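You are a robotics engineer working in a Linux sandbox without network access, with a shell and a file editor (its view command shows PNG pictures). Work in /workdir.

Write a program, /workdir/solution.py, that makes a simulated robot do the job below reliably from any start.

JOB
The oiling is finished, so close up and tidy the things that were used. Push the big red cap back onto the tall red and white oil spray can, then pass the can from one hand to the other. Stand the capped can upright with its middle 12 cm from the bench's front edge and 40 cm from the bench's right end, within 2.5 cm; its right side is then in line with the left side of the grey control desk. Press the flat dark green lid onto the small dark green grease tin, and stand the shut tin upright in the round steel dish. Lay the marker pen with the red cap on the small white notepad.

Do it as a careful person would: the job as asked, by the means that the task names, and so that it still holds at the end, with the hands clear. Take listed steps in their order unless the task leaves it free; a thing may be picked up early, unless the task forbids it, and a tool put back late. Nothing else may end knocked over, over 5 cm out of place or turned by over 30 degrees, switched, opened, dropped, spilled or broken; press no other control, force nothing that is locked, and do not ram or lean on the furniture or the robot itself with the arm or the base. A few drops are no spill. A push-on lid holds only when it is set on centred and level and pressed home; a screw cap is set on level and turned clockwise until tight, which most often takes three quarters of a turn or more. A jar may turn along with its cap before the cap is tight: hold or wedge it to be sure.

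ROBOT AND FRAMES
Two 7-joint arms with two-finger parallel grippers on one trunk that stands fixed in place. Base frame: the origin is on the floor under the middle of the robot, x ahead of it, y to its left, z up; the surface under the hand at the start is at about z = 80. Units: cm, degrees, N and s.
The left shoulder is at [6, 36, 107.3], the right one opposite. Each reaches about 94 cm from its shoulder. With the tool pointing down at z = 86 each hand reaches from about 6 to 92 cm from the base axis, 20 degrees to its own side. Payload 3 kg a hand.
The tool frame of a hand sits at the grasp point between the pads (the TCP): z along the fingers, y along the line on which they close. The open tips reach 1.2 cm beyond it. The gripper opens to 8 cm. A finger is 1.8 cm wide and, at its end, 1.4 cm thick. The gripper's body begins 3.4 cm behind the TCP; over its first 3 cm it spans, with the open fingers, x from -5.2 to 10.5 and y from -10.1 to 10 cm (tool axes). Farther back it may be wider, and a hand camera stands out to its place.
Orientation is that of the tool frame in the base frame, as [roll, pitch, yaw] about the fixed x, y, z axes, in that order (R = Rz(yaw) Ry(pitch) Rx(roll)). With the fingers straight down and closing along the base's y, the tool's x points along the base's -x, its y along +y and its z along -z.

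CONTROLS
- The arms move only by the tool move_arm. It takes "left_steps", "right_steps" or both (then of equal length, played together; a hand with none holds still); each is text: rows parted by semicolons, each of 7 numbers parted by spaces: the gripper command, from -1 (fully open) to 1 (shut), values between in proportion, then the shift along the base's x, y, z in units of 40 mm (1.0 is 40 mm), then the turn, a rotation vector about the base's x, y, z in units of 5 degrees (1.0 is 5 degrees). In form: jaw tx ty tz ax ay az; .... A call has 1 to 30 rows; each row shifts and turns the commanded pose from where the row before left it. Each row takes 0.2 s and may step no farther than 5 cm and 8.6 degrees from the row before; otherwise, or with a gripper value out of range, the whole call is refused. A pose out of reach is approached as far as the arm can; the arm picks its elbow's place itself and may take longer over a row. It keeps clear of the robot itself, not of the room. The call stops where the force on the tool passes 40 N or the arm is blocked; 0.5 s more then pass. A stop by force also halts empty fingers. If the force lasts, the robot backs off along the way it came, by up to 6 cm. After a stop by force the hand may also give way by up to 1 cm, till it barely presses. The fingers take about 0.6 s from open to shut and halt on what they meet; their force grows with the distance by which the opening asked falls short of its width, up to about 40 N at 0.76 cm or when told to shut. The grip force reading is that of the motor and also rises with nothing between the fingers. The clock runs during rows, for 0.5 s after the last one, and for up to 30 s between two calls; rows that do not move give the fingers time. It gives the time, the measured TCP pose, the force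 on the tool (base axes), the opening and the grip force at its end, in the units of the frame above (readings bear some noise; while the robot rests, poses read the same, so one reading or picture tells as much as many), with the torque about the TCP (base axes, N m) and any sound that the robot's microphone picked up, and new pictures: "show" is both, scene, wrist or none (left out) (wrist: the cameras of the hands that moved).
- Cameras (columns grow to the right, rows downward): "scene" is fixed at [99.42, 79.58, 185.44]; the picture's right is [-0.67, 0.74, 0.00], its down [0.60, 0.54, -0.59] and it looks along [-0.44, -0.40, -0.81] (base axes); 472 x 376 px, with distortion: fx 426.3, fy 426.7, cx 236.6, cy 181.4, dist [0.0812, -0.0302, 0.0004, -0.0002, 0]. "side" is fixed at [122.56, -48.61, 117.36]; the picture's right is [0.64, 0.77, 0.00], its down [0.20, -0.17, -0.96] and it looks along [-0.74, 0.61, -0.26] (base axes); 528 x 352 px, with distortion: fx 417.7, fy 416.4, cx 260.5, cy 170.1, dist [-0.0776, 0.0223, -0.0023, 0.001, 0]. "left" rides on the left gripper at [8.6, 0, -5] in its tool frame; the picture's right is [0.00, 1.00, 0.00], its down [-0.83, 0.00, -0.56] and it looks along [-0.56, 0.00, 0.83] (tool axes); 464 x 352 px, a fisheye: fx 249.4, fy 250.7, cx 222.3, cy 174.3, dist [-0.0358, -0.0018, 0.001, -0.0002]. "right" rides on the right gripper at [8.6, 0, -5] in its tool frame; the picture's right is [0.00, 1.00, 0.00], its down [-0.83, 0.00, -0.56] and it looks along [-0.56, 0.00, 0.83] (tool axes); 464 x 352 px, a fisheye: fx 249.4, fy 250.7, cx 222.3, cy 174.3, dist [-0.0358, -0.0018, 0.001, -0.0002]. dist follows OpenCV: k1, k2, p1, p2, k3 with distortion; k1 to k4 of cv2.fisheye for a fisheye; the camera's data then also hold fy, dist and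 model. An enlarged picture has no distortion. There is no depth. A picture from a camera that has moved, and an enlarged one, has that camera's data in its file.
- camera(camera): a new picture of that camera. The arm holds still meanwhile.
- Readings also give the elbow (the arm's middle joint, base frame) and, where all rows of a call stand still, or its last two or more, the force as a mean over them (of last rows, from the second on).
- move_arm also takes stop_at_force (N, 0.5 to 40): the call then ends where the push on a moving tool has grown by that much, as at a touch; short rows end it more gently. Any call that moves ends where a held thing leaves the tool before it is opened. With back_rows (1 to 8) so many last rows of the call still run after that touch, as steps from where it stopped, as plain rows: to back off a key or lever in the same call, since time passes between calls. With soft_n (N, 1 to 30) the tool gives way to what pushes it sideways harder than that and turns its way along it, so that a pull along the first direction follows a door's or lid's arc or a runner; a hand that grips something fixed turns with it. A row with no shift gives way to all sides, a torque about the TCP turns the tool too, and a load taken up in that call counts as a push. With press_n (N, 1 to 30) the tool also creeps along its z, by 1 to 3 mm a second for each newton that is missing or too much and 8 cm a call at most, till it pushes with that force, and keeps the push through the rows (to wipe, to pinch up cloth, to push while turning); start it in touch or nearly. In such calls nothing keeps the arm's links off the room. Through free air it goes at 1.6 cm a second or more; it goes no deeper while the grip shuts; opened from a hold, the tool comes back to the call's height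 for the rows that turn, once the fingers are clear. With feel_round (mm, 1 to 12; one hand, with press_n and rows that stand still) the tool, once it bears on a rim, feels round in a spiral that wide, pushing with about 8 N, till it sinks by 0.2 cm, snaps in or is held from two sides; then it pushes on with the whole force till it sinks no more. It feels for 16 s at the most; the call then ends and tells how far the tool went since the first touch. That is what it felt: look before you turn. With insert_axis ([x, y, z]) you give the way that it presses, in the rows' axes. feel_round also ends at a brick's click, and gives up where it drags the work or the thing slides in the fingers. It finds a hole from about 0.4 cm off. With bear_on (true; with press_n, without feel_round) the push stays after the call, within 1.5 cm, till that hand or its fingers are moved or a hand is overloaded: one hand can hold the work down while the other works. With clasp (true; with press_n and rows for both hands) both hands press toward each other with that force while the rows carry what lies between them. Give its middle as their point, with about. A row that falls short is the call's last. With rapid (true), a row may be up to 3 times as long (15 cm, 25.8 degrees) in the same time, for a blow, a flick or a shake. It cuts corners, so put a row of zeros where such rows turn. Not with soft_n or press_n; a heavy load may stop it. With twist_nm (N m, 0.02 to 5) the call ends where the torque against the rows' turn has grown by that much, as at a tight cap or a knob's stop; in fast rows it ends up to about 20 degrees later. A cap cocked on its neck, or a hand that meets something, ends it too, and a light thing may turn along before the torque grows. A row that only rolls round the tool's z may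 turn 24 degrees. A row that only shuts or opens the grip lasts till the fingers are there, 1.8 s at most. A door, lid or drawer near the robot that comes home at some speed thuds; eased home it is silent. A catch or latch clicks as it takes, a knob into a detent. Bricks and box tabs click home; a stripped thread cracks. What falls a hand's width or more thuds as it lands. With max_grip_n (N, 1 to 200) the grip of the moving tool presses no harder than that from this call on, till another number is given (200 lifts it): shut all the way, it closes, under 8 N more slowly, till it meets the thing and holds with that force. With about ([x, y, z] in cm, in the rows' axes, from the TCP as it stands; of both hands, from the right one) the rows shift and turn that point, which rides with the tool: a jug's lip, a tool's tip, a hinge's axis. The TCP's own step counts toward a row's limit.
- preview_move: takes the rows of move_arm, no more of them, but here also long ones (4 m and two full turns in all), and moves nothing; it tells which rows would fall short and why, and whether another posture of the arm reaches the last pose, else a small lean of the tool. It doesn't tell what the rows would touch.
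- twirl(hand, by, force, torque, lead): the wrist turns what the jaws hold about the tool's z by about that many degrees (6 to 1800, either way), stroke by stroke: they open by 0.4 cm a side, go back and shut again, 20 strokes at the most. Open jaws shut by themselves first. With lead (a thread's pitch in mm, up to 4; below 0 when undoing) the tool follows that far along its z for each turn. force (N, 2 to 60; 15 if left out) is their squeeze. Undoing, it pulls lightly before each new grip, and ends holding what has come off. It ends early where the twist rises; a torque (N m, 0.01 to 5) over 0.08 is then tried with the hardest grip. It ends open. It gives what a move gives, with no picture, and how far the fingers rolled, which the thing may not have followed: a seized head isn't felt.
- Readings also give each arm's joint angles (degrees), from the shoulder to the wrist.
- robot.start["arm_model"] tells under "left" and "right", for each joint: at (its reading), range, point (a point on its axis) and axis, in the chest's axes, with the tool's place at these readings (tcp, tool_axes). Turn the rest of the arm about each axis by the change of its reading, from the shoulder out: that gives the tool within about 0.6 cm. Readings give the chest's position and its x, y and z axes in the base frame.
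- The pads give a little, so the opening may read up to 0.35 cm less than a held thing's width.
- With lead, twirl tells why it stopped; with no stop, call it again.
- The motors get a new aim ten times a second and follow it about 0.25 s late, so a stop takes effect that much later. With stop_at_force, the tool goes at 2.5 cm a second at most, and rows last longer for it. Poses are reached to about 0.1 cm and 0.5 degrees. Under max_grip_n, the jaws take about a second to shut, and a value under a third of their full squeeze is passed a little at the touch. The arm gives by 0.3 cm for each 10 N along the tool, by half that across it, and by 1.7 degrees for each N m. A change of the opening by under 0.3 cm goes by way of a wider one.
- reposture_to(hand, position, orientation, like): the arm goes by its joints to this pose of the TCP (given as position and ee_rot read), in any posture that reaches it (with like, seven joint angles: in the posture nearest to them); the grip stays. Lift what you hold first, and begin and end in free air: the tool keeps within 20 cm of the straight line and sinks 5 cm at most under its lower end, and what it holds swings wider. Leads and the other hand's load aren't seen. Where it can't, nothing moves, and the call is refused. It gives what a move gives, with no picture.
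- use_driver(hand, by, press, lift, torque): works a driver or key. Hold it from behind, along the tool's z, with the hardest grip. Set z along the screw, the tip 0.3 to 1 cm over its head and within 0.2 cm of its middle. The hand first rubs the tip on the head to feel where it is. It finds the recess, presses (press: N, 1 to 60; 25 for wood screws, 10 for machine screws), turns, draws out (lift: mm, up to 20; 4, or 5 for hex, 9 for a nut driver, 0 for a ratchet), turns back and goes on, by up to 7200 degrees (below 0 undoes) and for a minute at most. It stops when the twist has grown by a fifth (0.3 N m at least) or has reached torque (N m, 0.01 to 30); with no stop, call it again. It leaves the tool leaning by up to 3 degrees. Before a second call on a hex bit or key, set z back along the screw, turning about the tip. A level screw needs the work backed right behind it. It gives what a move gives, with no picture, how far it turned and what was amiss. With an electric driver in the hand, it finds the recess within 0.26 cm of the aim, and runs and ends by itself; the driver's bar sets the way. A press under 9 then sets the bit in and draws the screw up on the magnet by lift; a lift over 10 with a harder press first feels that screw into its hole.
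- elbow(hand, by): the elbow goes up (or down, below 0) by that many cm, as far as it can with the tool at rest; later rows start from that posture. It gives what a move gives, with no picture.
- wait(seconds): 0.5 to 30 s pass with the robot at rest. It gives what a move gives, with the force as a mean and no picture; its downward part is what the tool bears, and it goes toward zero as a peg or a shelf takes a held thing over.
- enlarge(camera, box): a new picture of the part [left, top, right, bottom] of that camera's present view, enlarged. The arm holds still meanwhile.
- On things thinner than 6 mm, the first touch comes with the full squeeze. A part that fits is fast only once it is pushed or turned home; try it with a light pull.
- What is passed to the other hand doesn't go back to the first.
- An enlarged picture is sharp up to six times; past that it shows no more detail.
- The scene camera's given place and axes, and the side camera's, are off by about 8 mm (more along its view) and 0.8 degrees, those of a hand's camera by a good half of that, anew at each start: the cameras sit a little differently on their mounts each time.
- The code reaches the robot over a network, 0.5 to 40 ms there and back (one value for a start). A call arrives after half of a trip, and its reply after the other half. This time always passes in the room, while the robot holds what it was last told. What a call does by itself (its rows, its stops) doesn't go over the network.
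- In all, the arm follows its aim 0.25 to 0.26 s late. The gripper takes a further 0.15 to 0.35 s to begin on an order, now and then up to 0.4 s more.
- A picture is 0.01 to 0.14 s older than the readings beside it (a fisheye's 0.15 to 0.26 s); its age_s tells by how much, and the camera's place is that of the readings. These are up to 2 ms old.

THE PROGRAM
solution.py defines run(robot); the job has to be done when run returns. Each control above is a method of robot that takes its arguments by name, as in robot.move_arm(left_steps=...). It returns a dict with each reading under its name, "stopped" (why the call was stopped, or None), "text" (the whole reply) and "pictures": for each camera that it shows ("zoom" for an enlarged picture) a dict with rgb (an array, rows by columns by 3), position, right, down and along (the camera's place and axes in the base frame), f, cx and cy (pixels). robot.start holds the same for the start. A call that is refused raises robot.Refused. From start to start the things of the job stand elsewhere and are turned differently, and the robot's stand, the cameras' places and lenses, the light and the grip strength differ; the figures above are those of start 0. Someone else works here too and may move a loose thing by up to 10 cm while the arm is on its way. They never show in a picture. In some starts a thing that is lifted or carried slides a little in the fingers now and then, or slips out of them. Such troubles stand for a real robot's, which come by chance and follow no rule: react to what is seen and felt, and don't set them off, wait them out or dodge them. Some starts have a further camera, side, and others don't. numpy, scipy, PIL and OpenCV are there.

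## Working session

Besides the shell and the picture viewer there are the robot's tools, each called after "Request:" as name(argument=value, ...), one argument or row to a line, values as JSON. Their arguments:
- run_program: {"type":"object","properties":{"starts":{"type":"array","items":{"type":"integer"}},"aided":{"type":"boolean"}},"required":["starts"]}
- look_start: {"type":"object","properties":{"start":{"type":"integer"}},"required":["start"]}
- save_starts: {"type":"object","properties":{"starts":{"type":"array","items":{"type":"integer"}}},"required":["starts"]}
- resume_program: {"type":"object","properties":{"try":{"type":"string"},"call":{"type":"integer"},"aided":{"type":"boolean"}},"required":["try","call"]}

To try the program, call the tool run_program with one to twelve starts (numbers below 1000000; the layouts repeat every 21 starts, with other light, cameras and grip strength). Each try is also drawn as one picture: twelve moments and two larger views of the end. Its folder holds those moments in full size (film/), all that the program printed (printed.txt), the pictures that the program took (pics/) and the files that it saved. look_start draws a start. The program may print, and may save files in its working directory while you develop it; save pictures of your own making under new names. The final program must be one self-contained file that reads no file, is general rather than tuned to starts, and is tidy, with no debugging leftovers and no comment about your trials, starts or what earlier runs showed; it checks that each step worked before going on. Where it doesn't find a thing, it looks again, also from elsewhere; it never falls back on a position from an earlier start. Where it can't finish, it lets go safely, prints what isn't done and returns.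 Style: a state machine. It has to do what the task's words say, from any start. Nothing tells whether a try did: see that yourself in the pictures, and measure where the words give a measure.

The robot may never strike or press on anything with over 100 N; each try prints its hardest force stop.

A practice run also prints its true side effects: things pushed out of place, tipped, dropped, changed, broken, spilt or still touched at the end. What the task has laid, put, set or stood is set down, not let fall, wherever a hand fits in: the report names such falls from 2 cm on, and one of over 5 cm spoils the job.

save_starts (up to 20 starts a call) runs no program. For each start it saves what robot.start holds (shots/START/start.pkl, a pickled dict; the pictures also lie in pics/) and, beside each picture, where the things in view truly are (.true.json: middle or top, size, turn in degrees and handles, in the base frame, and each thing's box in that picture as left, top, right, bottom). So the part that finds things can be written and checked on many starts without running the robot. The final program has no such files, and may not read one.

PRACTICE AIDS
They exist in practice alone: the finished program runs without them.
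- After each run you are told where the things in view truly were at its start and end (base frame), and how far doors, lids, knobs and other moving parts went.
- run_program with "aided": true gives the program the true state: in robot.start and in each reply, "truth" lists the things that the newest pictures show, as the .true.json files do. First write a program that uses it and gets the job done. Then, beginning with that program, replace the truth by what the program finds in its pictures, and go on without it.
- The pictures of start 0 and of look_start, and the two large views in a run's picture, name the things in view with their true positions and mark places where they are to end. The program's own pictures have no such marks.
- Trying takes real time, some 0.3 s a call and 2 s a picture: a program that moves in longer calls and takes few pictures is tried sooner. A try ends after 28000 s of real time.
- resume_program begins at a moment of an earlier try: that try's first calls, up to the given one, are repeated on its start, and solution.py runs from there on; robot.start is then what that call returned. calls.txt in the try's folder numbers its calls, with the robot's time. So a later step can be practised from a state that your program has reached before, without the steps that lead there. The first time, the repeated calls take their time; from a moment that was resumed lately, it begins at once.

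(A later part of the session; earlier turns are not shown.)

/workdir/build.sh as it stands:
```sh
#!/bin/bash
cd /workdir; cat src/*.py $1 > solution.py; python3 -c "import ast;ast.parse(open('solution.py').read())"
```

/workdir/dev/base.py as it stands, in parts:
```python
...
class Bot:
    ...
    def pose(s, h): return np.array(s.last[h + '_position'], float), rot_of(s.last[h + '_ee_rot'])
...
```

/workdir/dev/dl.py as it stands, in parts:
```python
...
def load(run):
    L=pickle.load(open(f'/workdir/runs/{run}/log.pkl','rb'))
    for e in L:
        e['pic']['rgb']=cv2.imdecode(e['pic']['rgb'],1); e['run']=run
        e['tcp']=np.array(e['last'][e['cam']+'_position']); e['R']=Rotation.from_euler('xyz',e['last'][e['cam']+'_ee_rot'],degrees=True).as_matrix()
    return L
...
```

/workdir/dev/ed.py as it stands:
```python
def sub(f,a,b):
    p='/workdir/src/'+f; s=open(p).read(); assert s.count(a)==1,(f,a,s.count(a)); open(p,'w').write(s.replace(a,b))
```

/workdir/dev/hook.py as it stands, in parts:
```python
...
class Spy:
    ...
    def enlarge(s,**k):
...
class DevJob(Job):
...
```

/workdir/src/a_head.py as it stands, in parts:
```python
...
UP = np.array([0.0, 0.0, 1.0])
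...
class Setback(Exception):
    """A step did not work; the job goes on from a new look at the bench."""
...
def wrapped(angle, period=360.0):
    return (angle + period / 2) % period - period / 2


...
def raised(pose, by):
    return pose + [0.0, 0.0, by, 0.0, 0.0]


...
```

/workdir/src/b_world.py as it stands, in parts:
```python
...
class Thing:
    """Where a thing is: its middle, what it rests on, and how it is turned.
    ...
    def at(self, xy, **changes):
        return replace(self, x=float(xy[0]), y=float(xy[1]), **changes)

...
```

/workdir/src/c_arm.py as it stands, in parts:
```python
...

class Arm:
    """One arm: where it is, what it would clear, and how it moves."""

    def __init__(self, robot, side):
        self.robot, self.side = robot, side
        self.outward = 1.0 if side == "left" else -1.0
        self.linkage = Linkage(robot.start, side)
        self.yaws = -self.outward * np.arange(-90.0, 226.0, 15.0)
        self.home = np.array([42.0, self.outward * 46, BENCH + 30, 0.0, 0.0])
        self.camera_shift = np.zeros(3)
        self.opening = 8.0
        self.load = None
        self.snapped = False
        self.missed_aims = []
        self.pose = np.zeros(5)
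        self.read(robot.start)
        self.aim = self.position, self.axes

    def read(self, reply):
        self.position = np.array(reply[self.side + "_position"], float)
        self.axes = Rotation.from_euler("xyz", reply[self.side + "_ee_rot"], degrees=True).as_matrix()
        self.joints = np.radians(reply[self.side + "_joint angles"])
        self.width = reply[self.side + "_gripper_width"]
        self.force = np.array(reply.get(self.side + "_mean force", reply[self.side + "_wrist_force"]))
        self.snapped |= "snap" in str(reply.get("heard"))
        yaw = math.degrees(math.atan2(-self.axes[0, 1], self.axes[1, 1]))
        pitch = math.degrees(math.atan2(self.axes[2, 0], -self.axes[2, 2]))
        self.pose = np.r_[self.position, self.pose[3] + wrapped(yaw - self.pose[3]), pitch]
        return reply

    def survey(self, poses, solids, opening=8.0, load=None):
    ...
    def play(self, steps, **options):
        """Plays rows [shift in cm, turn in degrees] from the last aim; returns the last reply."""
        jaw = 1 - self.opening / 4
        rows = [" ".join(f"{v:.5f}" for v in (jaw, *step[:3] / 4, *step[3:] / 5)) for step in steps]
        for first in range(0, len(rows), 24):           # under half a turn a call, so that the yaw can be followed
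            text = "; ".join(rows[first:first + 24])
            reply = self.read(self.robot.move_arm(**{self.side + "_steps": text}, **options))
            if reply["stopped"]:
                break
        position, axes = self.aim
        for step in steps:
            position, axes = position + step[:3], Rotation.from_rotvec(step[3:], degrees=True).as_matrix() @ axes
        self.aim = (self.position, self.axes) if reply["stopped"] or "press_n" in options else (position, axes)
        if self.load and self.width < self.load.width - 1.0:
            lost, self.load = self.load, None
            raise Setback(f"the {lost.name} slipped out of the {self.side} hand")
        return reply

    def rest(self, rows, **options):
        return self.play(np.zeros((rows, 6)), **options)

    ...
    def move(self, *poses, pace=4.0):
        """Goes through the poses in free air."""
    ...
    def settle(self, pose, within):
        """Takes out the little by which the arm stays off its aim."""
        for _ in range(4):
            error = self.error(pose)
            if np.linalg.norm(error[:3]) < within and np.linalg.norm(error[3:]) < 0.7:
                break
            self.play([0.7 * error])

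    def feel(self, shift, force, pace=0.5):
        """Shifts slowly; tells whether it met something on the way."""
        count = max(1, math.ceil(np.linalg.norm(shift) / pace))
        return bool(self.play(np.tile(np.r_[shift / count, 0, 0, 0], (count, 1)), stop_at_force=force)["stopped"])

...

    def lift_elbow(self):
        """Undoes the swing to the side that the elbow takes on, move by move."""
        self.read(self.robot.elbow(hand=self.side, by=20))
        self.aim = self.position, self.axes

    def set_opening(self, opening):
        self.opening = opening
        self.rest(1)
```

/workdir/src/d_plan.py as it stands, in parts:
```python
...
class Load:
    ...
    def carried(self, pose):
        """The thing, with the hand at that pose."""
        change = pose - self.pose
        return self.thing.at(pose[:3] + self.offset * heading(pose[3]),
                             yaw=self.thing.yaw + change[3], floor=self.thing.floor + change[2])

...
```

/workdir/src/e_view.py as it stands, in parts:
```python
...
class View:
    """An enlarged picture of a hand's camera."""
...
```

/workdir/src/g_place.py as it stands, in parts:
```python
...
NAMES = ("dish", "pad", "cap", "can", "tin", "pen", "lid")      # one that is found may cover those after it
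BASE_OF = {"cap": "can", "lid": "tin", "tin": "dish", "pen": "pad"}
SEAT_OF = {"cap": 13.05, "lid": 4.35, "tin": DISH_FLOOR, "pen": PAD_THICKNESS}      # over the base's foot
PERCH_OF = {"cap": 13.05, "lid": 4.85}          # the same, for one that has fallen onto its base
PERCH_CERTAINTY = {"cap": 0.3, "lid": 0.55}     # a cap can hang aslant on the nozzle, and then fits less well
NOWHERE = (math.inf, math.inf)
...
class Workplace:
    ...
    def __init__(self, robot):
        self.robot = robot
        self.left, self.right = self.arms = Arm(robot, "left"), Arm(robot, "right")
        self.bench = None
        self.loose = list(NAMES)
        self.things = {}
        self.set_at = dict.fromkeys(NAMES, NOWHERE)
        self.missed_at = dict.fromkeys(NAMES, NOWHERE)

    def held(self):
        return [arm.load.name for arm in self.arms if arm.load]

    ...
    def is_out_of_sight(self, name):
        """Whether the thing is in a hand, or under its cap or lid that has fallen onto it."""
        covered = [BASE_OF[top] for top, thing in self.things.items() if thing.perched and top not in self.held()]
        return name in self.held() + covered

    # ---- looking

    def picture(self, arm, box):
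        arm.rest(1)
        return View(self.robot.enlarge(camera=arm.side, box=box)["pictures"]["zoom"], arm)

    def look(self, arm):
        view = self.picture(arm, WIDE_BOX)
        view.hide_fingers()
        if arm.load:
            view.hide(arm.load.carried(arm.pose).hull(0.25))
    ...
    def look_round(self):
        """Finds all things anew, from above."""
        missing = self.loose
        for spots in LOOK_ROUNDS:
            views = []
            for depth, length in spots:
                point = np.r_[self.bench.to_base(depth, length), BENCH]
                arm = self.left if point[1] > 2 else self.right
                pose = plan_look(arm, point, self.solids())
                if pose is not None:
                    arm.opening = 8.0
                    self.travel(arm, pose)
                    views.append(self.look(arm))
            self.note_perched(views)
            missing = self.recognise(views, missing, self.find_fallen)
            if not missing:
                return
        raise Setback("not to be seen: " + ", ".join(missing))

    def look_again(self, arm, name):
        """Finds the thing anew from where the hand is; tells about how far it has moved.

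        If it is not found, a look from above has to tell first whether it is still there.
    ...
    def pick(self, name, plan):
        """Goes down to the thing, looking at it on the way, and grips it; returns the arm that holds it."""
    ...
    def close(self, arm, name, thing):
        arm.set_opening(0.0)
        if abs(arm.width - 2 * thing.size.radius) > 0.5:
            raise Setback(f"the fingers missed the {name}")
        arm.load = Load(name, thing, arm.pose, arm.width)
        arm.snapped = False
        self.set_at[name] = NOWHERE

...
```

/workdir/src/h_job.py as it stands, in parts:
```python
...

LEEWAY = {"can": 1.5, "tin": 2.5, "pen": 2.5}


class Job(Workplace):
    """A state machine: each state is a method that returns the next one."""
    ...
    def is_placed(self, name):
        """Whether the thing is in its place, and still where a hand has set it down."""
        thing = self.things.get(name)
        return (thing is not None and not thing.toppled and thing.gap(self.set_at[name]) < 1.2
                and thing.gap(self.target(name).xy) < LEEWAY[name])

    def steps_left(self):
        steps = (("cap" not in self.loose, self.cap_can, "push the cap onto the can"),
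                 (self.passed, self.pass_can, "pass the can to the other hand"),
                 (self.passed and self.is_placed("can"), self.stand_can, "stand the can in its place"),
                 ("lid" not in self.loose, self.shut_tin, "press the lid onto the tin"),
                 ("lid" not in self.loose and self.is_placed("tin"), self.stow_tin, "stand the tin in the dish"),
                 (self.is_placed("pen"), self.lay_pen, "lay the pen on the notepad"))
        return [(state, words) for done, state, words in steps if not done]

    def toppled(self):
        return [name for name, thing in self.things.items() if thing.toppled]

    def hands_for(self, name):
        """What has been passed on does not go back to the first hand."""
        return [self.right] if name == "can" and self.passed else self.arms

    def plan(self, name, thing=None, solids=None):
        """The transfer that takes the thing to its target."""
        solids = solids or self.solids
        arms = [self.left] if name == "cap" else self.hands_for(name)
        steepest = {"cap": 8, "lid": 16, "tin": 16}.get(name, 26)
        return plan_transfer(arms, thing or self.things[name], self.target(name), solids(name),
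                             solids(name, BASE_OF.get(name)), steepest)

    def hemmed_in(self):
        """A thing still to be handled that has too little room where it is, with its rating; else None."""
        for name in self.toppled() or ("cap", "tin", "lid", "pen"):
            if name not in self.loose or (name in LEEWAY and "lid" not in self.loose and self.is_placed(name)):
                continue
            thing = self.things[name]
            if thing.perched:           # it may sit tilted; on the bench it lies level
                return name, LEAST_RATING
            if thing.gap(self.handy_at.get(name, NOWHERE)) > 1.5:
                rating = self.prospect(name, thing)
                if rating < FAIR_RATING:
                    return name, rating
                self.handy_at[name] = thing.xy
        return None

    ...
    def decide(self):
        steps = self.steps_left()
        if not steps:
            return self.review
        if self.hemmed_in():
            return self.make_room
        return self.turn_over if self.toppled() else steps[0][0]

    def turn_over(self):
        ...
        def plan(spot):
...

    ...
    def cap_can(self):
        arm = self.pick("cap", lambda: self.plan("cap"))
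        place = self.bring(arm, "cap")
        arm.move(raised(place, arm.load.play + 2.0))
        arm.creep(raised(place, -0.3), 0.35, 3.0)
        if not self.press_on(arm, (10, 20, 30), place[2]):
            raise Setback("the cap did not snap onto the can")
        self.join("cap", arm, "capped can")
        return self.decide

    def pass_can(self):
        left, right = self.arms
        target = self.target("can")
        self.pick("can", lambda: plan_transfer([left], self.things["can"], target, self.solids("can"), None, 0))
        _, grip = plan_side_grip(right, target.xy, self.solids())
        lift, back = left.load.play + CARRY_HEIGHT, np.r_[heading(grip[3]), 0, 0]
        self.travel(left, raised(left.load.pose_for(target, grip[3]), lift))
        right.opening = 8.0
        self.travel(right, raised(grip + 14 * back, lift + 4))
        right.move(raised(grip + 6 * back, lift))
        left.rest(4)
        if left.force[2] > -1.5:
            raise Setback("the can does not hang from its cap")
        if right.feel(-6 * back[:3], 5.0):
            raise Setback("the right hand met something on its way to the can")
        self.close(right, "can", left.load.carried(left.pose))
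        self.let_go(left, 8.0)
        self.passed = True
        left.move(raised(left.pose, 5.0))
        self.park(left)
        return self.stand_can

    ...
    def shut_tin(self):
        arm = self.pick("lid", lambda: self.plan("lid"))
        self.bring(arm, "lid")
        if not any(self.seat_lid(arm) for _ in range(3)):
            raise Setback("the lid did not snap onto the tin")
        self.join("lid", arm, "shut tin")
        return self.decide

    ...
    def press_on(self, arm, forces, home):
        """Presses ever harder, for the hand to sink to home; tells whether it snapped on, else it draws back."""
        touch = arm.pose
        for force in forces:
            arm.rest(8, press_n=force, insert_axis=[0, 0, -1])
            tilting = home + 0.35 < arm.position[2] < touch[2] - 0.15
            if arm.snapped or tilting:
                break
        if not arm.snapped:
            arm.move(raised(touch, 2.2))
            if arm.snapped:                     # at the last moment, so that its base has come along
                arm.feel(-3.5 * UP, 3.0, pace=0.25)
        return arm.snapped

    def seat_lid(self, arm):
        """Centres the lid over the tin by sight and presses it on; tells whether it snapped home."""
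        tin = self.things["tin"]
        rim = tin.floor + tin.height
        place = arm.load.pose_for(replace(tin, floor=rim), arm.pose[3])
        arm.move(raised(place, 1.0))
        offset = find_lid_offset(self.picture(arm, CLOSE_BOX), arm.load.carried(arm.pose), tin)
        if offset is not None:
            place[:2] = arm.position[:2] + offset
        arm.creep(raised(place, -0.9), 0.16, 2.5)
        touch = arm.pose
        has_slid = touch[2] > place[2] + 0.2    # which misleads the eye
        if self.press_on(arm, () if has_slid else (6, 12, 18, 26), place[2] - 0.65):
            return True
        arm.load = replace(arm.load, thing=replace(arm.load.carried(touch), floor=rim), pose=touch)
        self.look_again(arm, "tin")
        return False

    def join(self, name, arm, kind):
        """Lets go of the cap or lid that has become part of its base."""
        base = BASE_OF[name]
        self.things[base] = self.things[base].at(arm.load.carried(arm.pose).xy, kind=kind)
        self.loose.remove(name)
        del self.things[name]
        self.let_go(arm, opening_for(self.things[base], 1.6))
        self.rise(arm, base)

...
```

```bash
cd /workdir && cat dev/ed.py && grep -ho "'heard': '[^']*'" runs/*/trace.txt | sort | uniq -c | sort -rn | head -30; grep -n "snapped" -r dev/*.py | cut -c1-160; cat dev/inject.py; cat dev/res_can.py
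```

```text
def sub(f,a,b):
    p='/workdir/src/'+f; s=open(p).read(); assert s.count(a)==1,(f,a,s.count(a)); open(p,'w').write(s.replace(a,b))
    301 'heard': 'snap'
     31 'heard': 'thud'
     10 'heard': 'pop'
      1 'heard': 'thud, thud, thud'
      1 'heard': 'thud, thud'
dev/exp_pass.py:21:            z=left.position[2]; left.snapped=False; start=left.pose
dev/exp_pass.py:24:                if left.snapped: break
dev/exp_pass.py:26:            if not left.snapped: print(msg); raise SystemExit

# ======================= fault injection (development only) =======================
import random
INJECT=dict(lid=3)      # drops per thing, each at a random share of its route
_mv=Spy.move_arm
_play=Arm.play
def _inj_play(arm,steps,**o):
    s=arm.robot
    if not hasattr(s,'due'): s.rnd=random.Random(time.time_ns()); s.due=dict(INJECT)
    w=where()
    if arm.load and not o and 'travel' in w and 'put_back' not in w and s.due.get(arm.load.name) and len(steps)>6:
        n=arm.load.name; s.due[n]-=1; i=s.rnd.randint(len(steps)//4,len(steps)-1); h=arm.side
        rows=[[1.0,*(st[:3]/4),*(st[3:]/5)] for st in steps]; rows=(rows+[[1.0]+[0]*6]*3)[:i+3]; rows=[list(r) for r in rows]
        for r in rows[i:]: r[0]=max(-1,1-(arm.width+0.8)/4)
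        rows+=[[1.0]+[0]*6]*4; k=max(0,len(rows)-24)
        for part in [rows[a:min(a+24,k)] for a in range(0,k,24)]+[rows[k:]]:
            rep=arm.read(s.move_arm(**{h+'_steps':'; '.join(' '.join('%.4f'%v for v in r) for r in part)}))
        arm.aim=arm.position,arm.axes; z=arm.position[2]-arm.load.pose[2]; arm.load=None
        print('   inject',n,'call',s.n,'at',rep[h+'_position'],'h %.1f'%z)
        raise Setback('injected drop')
    return _play(arm,steps,**o)
Arm.play=_inj_play
_lr=DevJob.look_round
def _look_round(s):
    try: _lr(s)
    finally:
        for n in INJECT:
            if n in TRUTH and s.robot.n>40: print('      ',n,TRUTH[n]['centre'],'tilt',TRUTH[n]['tilt'])
DevJob.look_round=_look_round

_init=DevJob.__init__
def _init2(s,robot):
    _init(s,robot); s.loose.remove('cap'); s.things['can']=Thing('capped can',74.6,23.2)
DevJob.__init__=_init2
_mb=DevJob.measure_bench
def _mb2(s):
    s.left.opening=8.0; s.left.move(at_height(s.left.pose,BENCH+32)); _mb(s)
DevJob.measure_bench=_mb2
```

```bash
cd /workdir && cp -r src dev/old/src9b && python3 - <<'EOF'
exec(open('/workdir/dev/ed.py').read())
# ---- ear
sub('c_arm.py','''class Arm:
    """One arm: where it is, what it would clear, and how it moves."""

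    def __init__(self, robot, side):
        self.robot, self.side = robot, side
''','''class Ear:
    """Tells by their snaps and pops whether the cap and the lid are fast on their bases."""

    def __init__(self):
        self.heeded = None          # the one that belongs to what was gripped last
        self.fast = set()

    def listen(self, reply):
        for sound in str(reply.get("heard")).split(","):
            if "snap" in sound:
                self.fast.add(self.heeded)
            elif "pop" in sound:
                self.fast.discard(self.heeded)
        return reply


class Arm:
    """One arm: where it is, what it would clear, and how it moves."""

    def __init__(self, robot, side, ear):
        self.robot, self.side, self.ear = robot, side, ear
''')
sub('c_arm.py','''        self.snapped = False
''','')
sub('c_arm.py','''        self.snapped |= "snap" in str(reply.get("heard"))
''','')
sub('c_arm.py','''self.pose[3] + wrapped(yaw - self.pose[3]), pitch]
        return reply
''','''self.pose[3] + wrapped(yaw - self.pose[3]), pitch]
        return self.ear.listen(reply)
''')
sub('c_arm.py','''        self.aim = (self.position, self.axes) if reply["stopped"] or "press_n" in options else (position, axes)
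''','''        strayed = reply["stopped"] or "press_n" in options or "soft_n" in options
        self.aim = (self.position, self.axes) if strayed else (position, axes)
''')
sub('c_arm.py','''    def lift_elbow(self):
''','''    def press_down(self, force):
        self.rest(8, press_n=force, insert_axis=[0, 0, -1])

    def lift_elbow(self):
''')
sub('c_arm.py','''        self.opening = opening
        self.rest(1)
''','''        self.opening = opening
        self.rest(1)

    def shut_gently(self, point):
        """Shuts the fingers round a point of a thing that is held already, without pushing it aside."""
        across = self.axes[:, 1]
        self.settle(self.pose + np.r_[(point - self.position) @ across * across, 0, 0], 0.05)
        self.opening = 0.0
        self.rest(12, max_grip_n=5, soft_n=1)
        self.rest(4, max_grip_n=200)
''')
# ---- workplace
sub('g_place.py','''BASE_OF = {"cap": "can", "lid": "tin", "tin": "dish", "pen": "pad"}
''','''BASE_OF = {"cap": "can", "lid": "tin", "tin": "dish", "pen": "pad"}
COVER_OF = {"can": "cap", "tin": "lid"}
JOINED_KIND = {"cap": "capped can", "lid": "shut tin"}
''')
sub('g_place.py','''        self.left, self.right = self.arms = Arm(robot, "left"), Arm(robot, "right")
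''','''        self.ear = Ear()
        self.left, self.right = self.arms = Arm(robot, "left", self.ear), Arm(robot, "right", self.ear)
''')
sub('g_place.py','''        return name in self.held() + covered
''','''        return name in self.held() + covered

    def loosened(self):
        """The cap or lid, if it has popped since it was pressed on."""
        return [name for name in JOINED_KIND if name not in self.loose and name not in self.ear.fast]

    def part(self, name, height):
        """Takes it for a thing of its own again, that high over the foot of its base."""
        base = self.things[BASE_OF[name]] = replace(self.things[BASE_OF[name]], kind=BASE_OF[name])
        self.things[name] = Thing(name, base.x, base.y, floor=base.floor + height)
        self.loose = [other for other in NAMES if other == name or other in self.loose]
''')
sub('g_place.py','''        return View(self.robot.enlarge(camera=arm.side, box=box)["pictures"]["zoom"], arm)
''','''        return View(self.ear.listen(self.robot.enlarge(camera=arm.side, box=box))["pictures"]["zoom"], arm)
''')
sub('g_place.py','''            if not missing:
                return
        raise''','''            if not missing:
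                return
            for name in self.loosened():
                if BASE_OF[name] in missing:        # it has come right off, and its base looks otherwise
                    self.part(name, 0.0)
                    missing.append(name)
        raise''')
sub('g_place.py','''        arm.set_opening(0.0)
        if abs''','''        self.ear.heeded = COVER_OF.get(name, name)
        self.ear.fast.discard(name)
        arm.set_opening(0.0)
        if abs''')
sub('g_place.py','''        arm.snapped = False
''','')
# ---- job
sub('h_job.py','''LEEWAY = {"can": 1.5, "tin": 2.5, "pen": 2.5}
''','''LEEWAY = {"can": 1.5, "tin": 2.5, "pen": 2.5}
PRESS_FORCES = {"cap": (10, 20, 30), "lid": (6, 12, 18, 26)}
''')
sub('h_job.py','''    def steps_left(self):
        steps = (("cap" not in self.loose, self.cap_can,''','''    def is_on(self, name):
        return name not in self.loose and name in self.ear.fast

    def steps_left(self):
        steps = ((self.is_on("cap"), self.cap_can,''')
sub('h_job.py','''                 ("lid" not in self.loose, self.shut_tin, "press the lid onto the tin"),
                 ("lid" not in self.loose and self.is_placed("tin"),''','''                 (self.is_on("lid"), self.shut_tin, "press the lid onto the tin"),
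                 (self.is_on("lid") and self.is_placed("tin"),''')
sub('h_job.py','''        return [self.right] if name == "can" and self.passed else self.arms
''','''        return [self.right] if name in ("can", "cap") and self.passed else self.arms
''')
sub('h_job.py','''        arms = [self.left] if name == "cap" else self.hands_for(name)
''','''        arms = [self.left] if name == "cap" and not self.passed else self.hands_for(name)
''')
sub('h_job.py','''            if name not in self.loose or (name in LEEWAY and "lid" not in self.loose and self.is_placed(name)):
''','''            if name not in self.loose or (name in LEEWAY and self.is_on("lid") and self.is_placed(name)):
''')
sub('h_job.py','''            return self.review
        if self.hemmed_in():
''','''            return self.review
        if self.loosened() and not self.toppled():
            return self.press_again
        if self.hemmed_in():
''')
sub('h_job.py','''        if not self.press_on(arm, (10, 20, 30), place[2]):
            raise Setback("the cap did not snap onto the can")
        self.join("cap", arm, "capped can")
        return self.decide
''','''        if not self.press_on(arm, PRESS_FORCES["cap"], place[2]):
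            raise Setback("the cap did not snap onto the can")
        self.join(arm)
        return self.decide

    def press_again(self):
        """Presses home a cap or lid that has popped, but still sits on its base."""
        name = self.loosened()[0]
        self.part(name, PERCH_OF[name])
        arm = self.pick(name, lambda: self.plan(name))
        if not self.press_on(arm, PRESS_FORCES[name], arm.position[2]):
            raise Setback(f"the {name} did not snap on again")
        self.join(arm)
        return self.decide
''')
sub('h_job.py','''        self.close(right, "can", left.load.carried(left.pose))
''','''        right.shut_gently(left.position + (left.position[2] - right.position[2]) * left.axes[:, 2])
        self.close(right, "can", left.load.carried(left.pose))
        for force in PRESS_FORCES["cap"]:
            if self.loosened():
                left.press_down(force)
''')
sub('h_job.py','''        self.join("lid", arm, "shut tin")
''','''        self.join(arm)
''')
sub('h_job.py','''        touch = arm.pose
        for force in forces:
            arm.rest(8, press_n=force, insert_axis=[0, 0, -1])
            tilting = home + 0.35 < arm.position[2] < touch[2] - 0.15
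            if arm.snapped or tilting:
                break
        if not arm.snapped:
            arm.move(raised(touch, 2.2))
            if arm.snapped:                     # at the last moment, so that its base has come along
                arm.feel(-3.5 * UP, 3.0, pace=0.25)
        return arm.snapped
''','''        name, touch = arm.load.name, arm.pose
        for force in forces:
            arm.press_down(force)
            tilting = home + 0.35 < arm.position[2] < touch[2] - 0.15
            if name in self.ear.fast or tilting:
                break
        if name not in self.ear.fast:
            arm.move(raised(touch, 2.2))
            if name in self.ear.fast:           # at the last moment, so that its base has come along
                arm.feel(-3.5 * UP, 3.0, pace=0.25)
        return name in self.ear.fast
''')
sub('h_job.py','''() if has_slid else (6, 12, 18, 26), place''','''() if has_slid else PRESS_FORCES["lid"], place''')
sub('h_job.py','''    def join(self, name, arm, kind):
        """Lets go of the cap or lid that has become part of its base."""
        base = BASE_OF[name]
        self.things[base] = self.things[base].at(arm.load.carried(arm.pose).xy, kind=kind)
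''','''    def join(self, arm):
        """Lets go of the cap or lid that has become part of its base."""
        name, base = arm.load.name, BASE_OF[arm.load.name]
        self.things[base] = self.things[base].at(arm.load.carried(arm.pose).xy, kind=JOINED_KIND[name])
''')
EOF
cat > dev/inject4.py <<'EOF'

# ======================= forced pop (development only) =======================
POP_MODE={1:'both',2:'late',3:'late',4:'both'}
def _shut(arm,point):
    s=arm.robot; left=s.job.left; across=arm.axes[:,1]
    for want in (0.55,-0.7,0.85,-0.85):
        arm.settle(arm.pose+np.r_[((point-arm.position)@across+want*0.8)*across,0,0],0.05)
        arm.set_opening(0.0); arm.rest(2)
        print('   forced',want,s.n,'fast',s.job.ear.fast,'F',arm.force.round(1))
        if 'cap' not in s.job.ear.fast: break
        arm.set_opening(8.0)
    if LATE: s.hide=True
Arm.shut_gently=_shut
LATE=True
_lo=Job.loosened
def _loosened(s):
    if getattr(s.robot,'hide',False) and not s.passed: return []
    return _lo(s)
DevJob.loosened=_loosened
EOF
./build.sh "dev/hook.py dev/inject4.py"
```

```text
(no output)
```

Request:
run_program(
  starts=[2,5,8,13],
  aided=true,
)

```text
start 2: the program ran to its end; ended at 475 s after 279 calls; force stops 0; side effects: none; picture: runs/054_start2/film.png
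truly, at the start (base frame, cm): penetrating oil can middle [74.3, 24.3, 88.1], turned -111.0 degrees; front of the bench top [63.2, 40.0, 80.0], turned -90.0 degrees; grease tin middle [73.7, 5.7, 82.5], turned -139.0 degrees; parts dish top [60.8, 14.9, 81.4], turned -178.0 degrees; marker pen middle [73.0, -16.0, 80.9], turned -90.0 degrees; pad of test records middle [64.1, -16.6, 80.4], turned -111.0 degrees; grease tin lid middle [72.0, -2.0, 80.5], turned -90.0 degrees; end cap middle [86.5, -15.6, 82.9], turned -50.0 degrees; end cap middle [86.7, -10.6, 82.9], turned -90.0 degrees; end cap middle [86.7, -20.6, 82.9], turned -10.0 degrees; tray of finished cylinders middle [84.2, -15.5, 80.6], turned -90.0 degrees; finished cylinder middle [86.5, -15.6, 81.5], turned -50.0 degrees; finished cylinder middle [86.7, -10.6, 81.5], turned -90.0 degrees; finished cylinder middle [86.7, -20.6, 81.5], turned -10.0 degrees; lid middle [70.0, 40.0, 82.3], turned -90.0 degrees; reject tray middle [84.2, -32.0, 80.6], turned -90.0 degrees
truly, at the end (base frame, cm): penetrating oil can middle [61.6, -0.2, 88.1], turned 160.0 degrees; front of the bench top [63.2, 40.0, 80.0], turned -90.0 degrees; grease tin middle [60.7, 14.9, 83.9], turned 176.0 degrees; parts dish top [60.8, 14.9, 81.4], turned -178.0 degrees; marker pen middle [64.0, -16.4, 81.7], turned -112.0 degrees; pad of test records middle [64.1, -16.6, 80.4], turned -111.0 degrees; grease tin lid middle [60.7, 14.9, 86.2], turned 160.0 degrees
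truly, parts that move: spring feeder slide slides from 0 (shut) to 66 (open) mm: 0 at the start, 0 to 0 on the way, 0 at the end; cap pusher slides from 0 (shut) to 83 (open) mm: 0 at the start, 0 to 0 on the way, 0 at the end; upper coils slides from 0 (shut) to 8 (open) mm: 0 at the start, 0 to 0 on the way, 0 at the end
   forced 0.55 116 fast set() F [-3.2  1.4 -0.1]
lay_pen: the pen slipped out of the right hand
   at call 221
   off 239 pen [-0.1 -1.1] [65.8, -16.7, 81.7] 0
The job is done.

start 5: the program ran to its end; ended at 380 s after 239 calls; force stops 0; side effects: none; picture: runs/054_start5/film.png
truly, at the start (base frame, cm): penetrating oil can middle [72.3, 24.4, 88.1], turned 39.0 degrees; front of the bench top [63.2, 35.0, 80.0], turned -90.0 degrees; grease tin middle [75.8, 2.5, 82.5], turned -51.0 degrees; parts dish top [56.2, 11.7, 81.4], turned -10.0 degrees; marker pen middle [68.8, -20.5, 80.9], turned -96.0 degrees; pad of test records middle [56.1, -18.0, 80.4], turned -8.0 degrees; grease tin lid middle [72.0, -7.0, 80.5], turned -90.0 degrees; lid middle [70.0, 35.0, 82.3], turned -90.0 degrees; steel parts dish middle [56.2, 11.7, 82.1], turned -10.0 degrees; end cap middle [86.5, -20.6, 82.9], turned -50.0 degrees; tray of finished cylinders middle [84.2, -20.5, 80.6], turned -90.0 degrees; end cap middle [86.7, -15.7, 82.9], turned -90.0 degrees
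truly, at the end (base frame, cm): penetrating oil can middle [61.1, -4.9, 88.1], turned -56.0 degrees; front of the bench top [63.2, 35.0, 80.0], turned -90.0 degrees; grease tin middle [56.0, 11.7, 83.9], turned -51.0 degrees; parts dish top [56.2, 11.7, 81.4], turned -10.0 degrees; marker pen middle [56.2, -18.1, 81.7], turned 22.0 degrees; pad of test records middle [56.1, -18.0, 80.4], turned -8.0 degrees; grease tin lid middle [56.0, 11.7, 86.2], turned 15.0 degrees
truly, parts that move: spring feeder slide slides from 0 (shut) to 66 (open) mm: 0 at the start, 0 to 0 on the way, 0 at the end; upper coils slides from 0 (shut) to 8 (open) mm: 0 at the start, 0 to 0 on the way, 0 at the end
   forced 0.55 96 fast {'cap'} F [-4.8  1.5  0.5]
   forced -0.7 103 fast set() F [ 0.7 -0.   0.2]
The job is done.

start 8: the program ran to its end; ended at 361 s after 234 calls; force stops 0; side effects: none; picture: runs/054_start8/film.png
truly, at the start (base frame, cm): penetrating oil can middle [70.3, 19.4, 88.1], turned -54.0 degrees; front of the bench top [58.2, 35.0, 80.0], turned -90.0 degrees; grease tin middle [68.8, 2.7, 82.5], turned -113.0 degrees; parts dish top [52.4, 14.9, 81.4], turned 108.0 degrees; marker pen middle [64.8, -19.0, 80.9], turned 155.0 degrees; pad of test records middle [49.4, -19.8, 80.4], turned -170.0 degrees; grease tin lid middle [67.0, -7.0, 80.5], turned -90.0 degrees; lid middle [65.0, 35.0, 82.3], turned -90.0 degrees; end cap middle [81.7, -15.6, 82.9], turned -90.0 degrees; end cap middle [81.5, -20.6, 82.9], turned -50.0 degrees; tray of finished cylinders middle [79.2, -20.5, 80.6], turned -90.0 degrees; finished cylinder middle [81.7, -15.6, 81.5], turned -90.0 degrees; end cap middle [81.7, -25.6, 82.9], turned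 -10.0 degrees; finished cylinder middle [81.5, -20.6, 81.5], turned -50.0 degrees; steel parts dish middle [52.4, 14.9, 82.1], turned 108.0 degrees; finished cylinder middle [81.7, -25.6, 81.5], turned -10.0 degrees
truly, at the end (base frame, cm): penetrating oil can middle [56.1, -5.2, 88.1], turned -133.0 degrees; front of the bench top [58.2, 35.0, 80.0], turned -90.0 degrees; grease tin middle [52.0, 14.8, 83.9], turned -113.0 degrees; parts dish top [52.4, 14.9, 81.4], turned 108.0 degrees; marker pen middle [49.1, -19.6, 81.7], turned -170.0 degrees; pad of test records middle [49.4, -19.8, 80.4], turned -170.0 degrees; grease tin lid middle [52.0, 14.8, 86.2], turned -45.0 degrees; steel parts dish middle [52.4, 14.9, 82.1], turned 108.0 degrees
truly, parts that move: upper coils slides from 0 (shut) to 8 (open) mm: 0 at the start, 0 to 0 on the way, 0 at the end; spring feeder slide slides from 0 (shut) to 66 (open) mm: 0 at the start, 0 to 0 on the way, 0 at the end
   forced 0.55 101 fast set() F [-0.9  0.3 -0.4]
The job is done.

start 13: the program ran to its end; ended at 365 s after 229 calls; force stops 0; side effects: none; picture: runs/054_start13/film.png
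truly, at the start (base frame, cm): penetrating oil can middle [70.5, 14.3, 88.1], turned 140.0 degrees; front of the bench top [58.2, 30.0, 80.0], turned -90.0 degrees; grease tin middle [55.9, -0.7, 82.5], turned -100.0 degrees; parts dish top [52.3, 14.3, 81.4], turned 148.0 degrees; marker pen middle [68.0, -26.0, 80.9], turned -90.0 degrees; pad of test records middle [52.1, -23.8, 80.4], turned -160.0 degrees; lid middle [65.0, 30.0, 82.3], turned -90.0 degrees; steel parts dish middle [52.3, 14.3, 82.1], turned 148.0 degrees; end cap middle [81.5, -25.6, 82.9], turned -50.0 degrees; end cap middle [81.7, -30.7, 82.9], turned -10.0 degrees; grease tin lid middle [67.0, -12.0, 80.5], turned -90.0 degrees; end cap middle [81.7, -20.7, 82.9], turned -90.0 degrees; tray of finished cylinders middle [79.2, -25.5, 80.6], turned -90.0 degrees; finished cylinder middle [81.5, -25.6, 81.5], turned -50.0 degrees; finished cylinder middle [81.7, -30.7, 81.5], turned -10.0 degrees; finished cylinder middle [81.7, -20.7, 81.5], turned -90.0 degrees
truly, at the end (base frame, cm): penetrating oil can middle [56.8, -10.2, 88.1], turned 80.0 degrees; front of the bench top [58.2, 30.0, 80.0], turned -90.0 degrees; grease tin middle [52.3, 14.4, 83.9], turned -40.0 degrees; parts dish top [52.3, 14.3, 81.4], turned 148.0 degrees; marker pen middle [52.2, -23.8, 81.7], turned 20.0 degrees; pad of test records middle [52.1, -23.8, 80.4], turned -160.0 degrees; grease tin lid middle [52.3, 14.4, 86.2], turned -15.0 degrees; lid middle [56.8, -10.2, 95.3], turned -165.0 degrees; steel parts dish middle [52.3, 14.3, 82.1], turned 148.0 degrees
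truly, parts that move: spring feeder slide slides from 0 (shut) to 66 (open) mm: 0 at the start, 0 to 0 on the way, 0 at the end; upper coils slides from 0 (shut) to 8 (open) mm: 0 at the start, 0 to 0 on the way, 0 at the end
   forced 0.55 93 fast set() F [-3.7  0.1  0.1]
The job is done.
```

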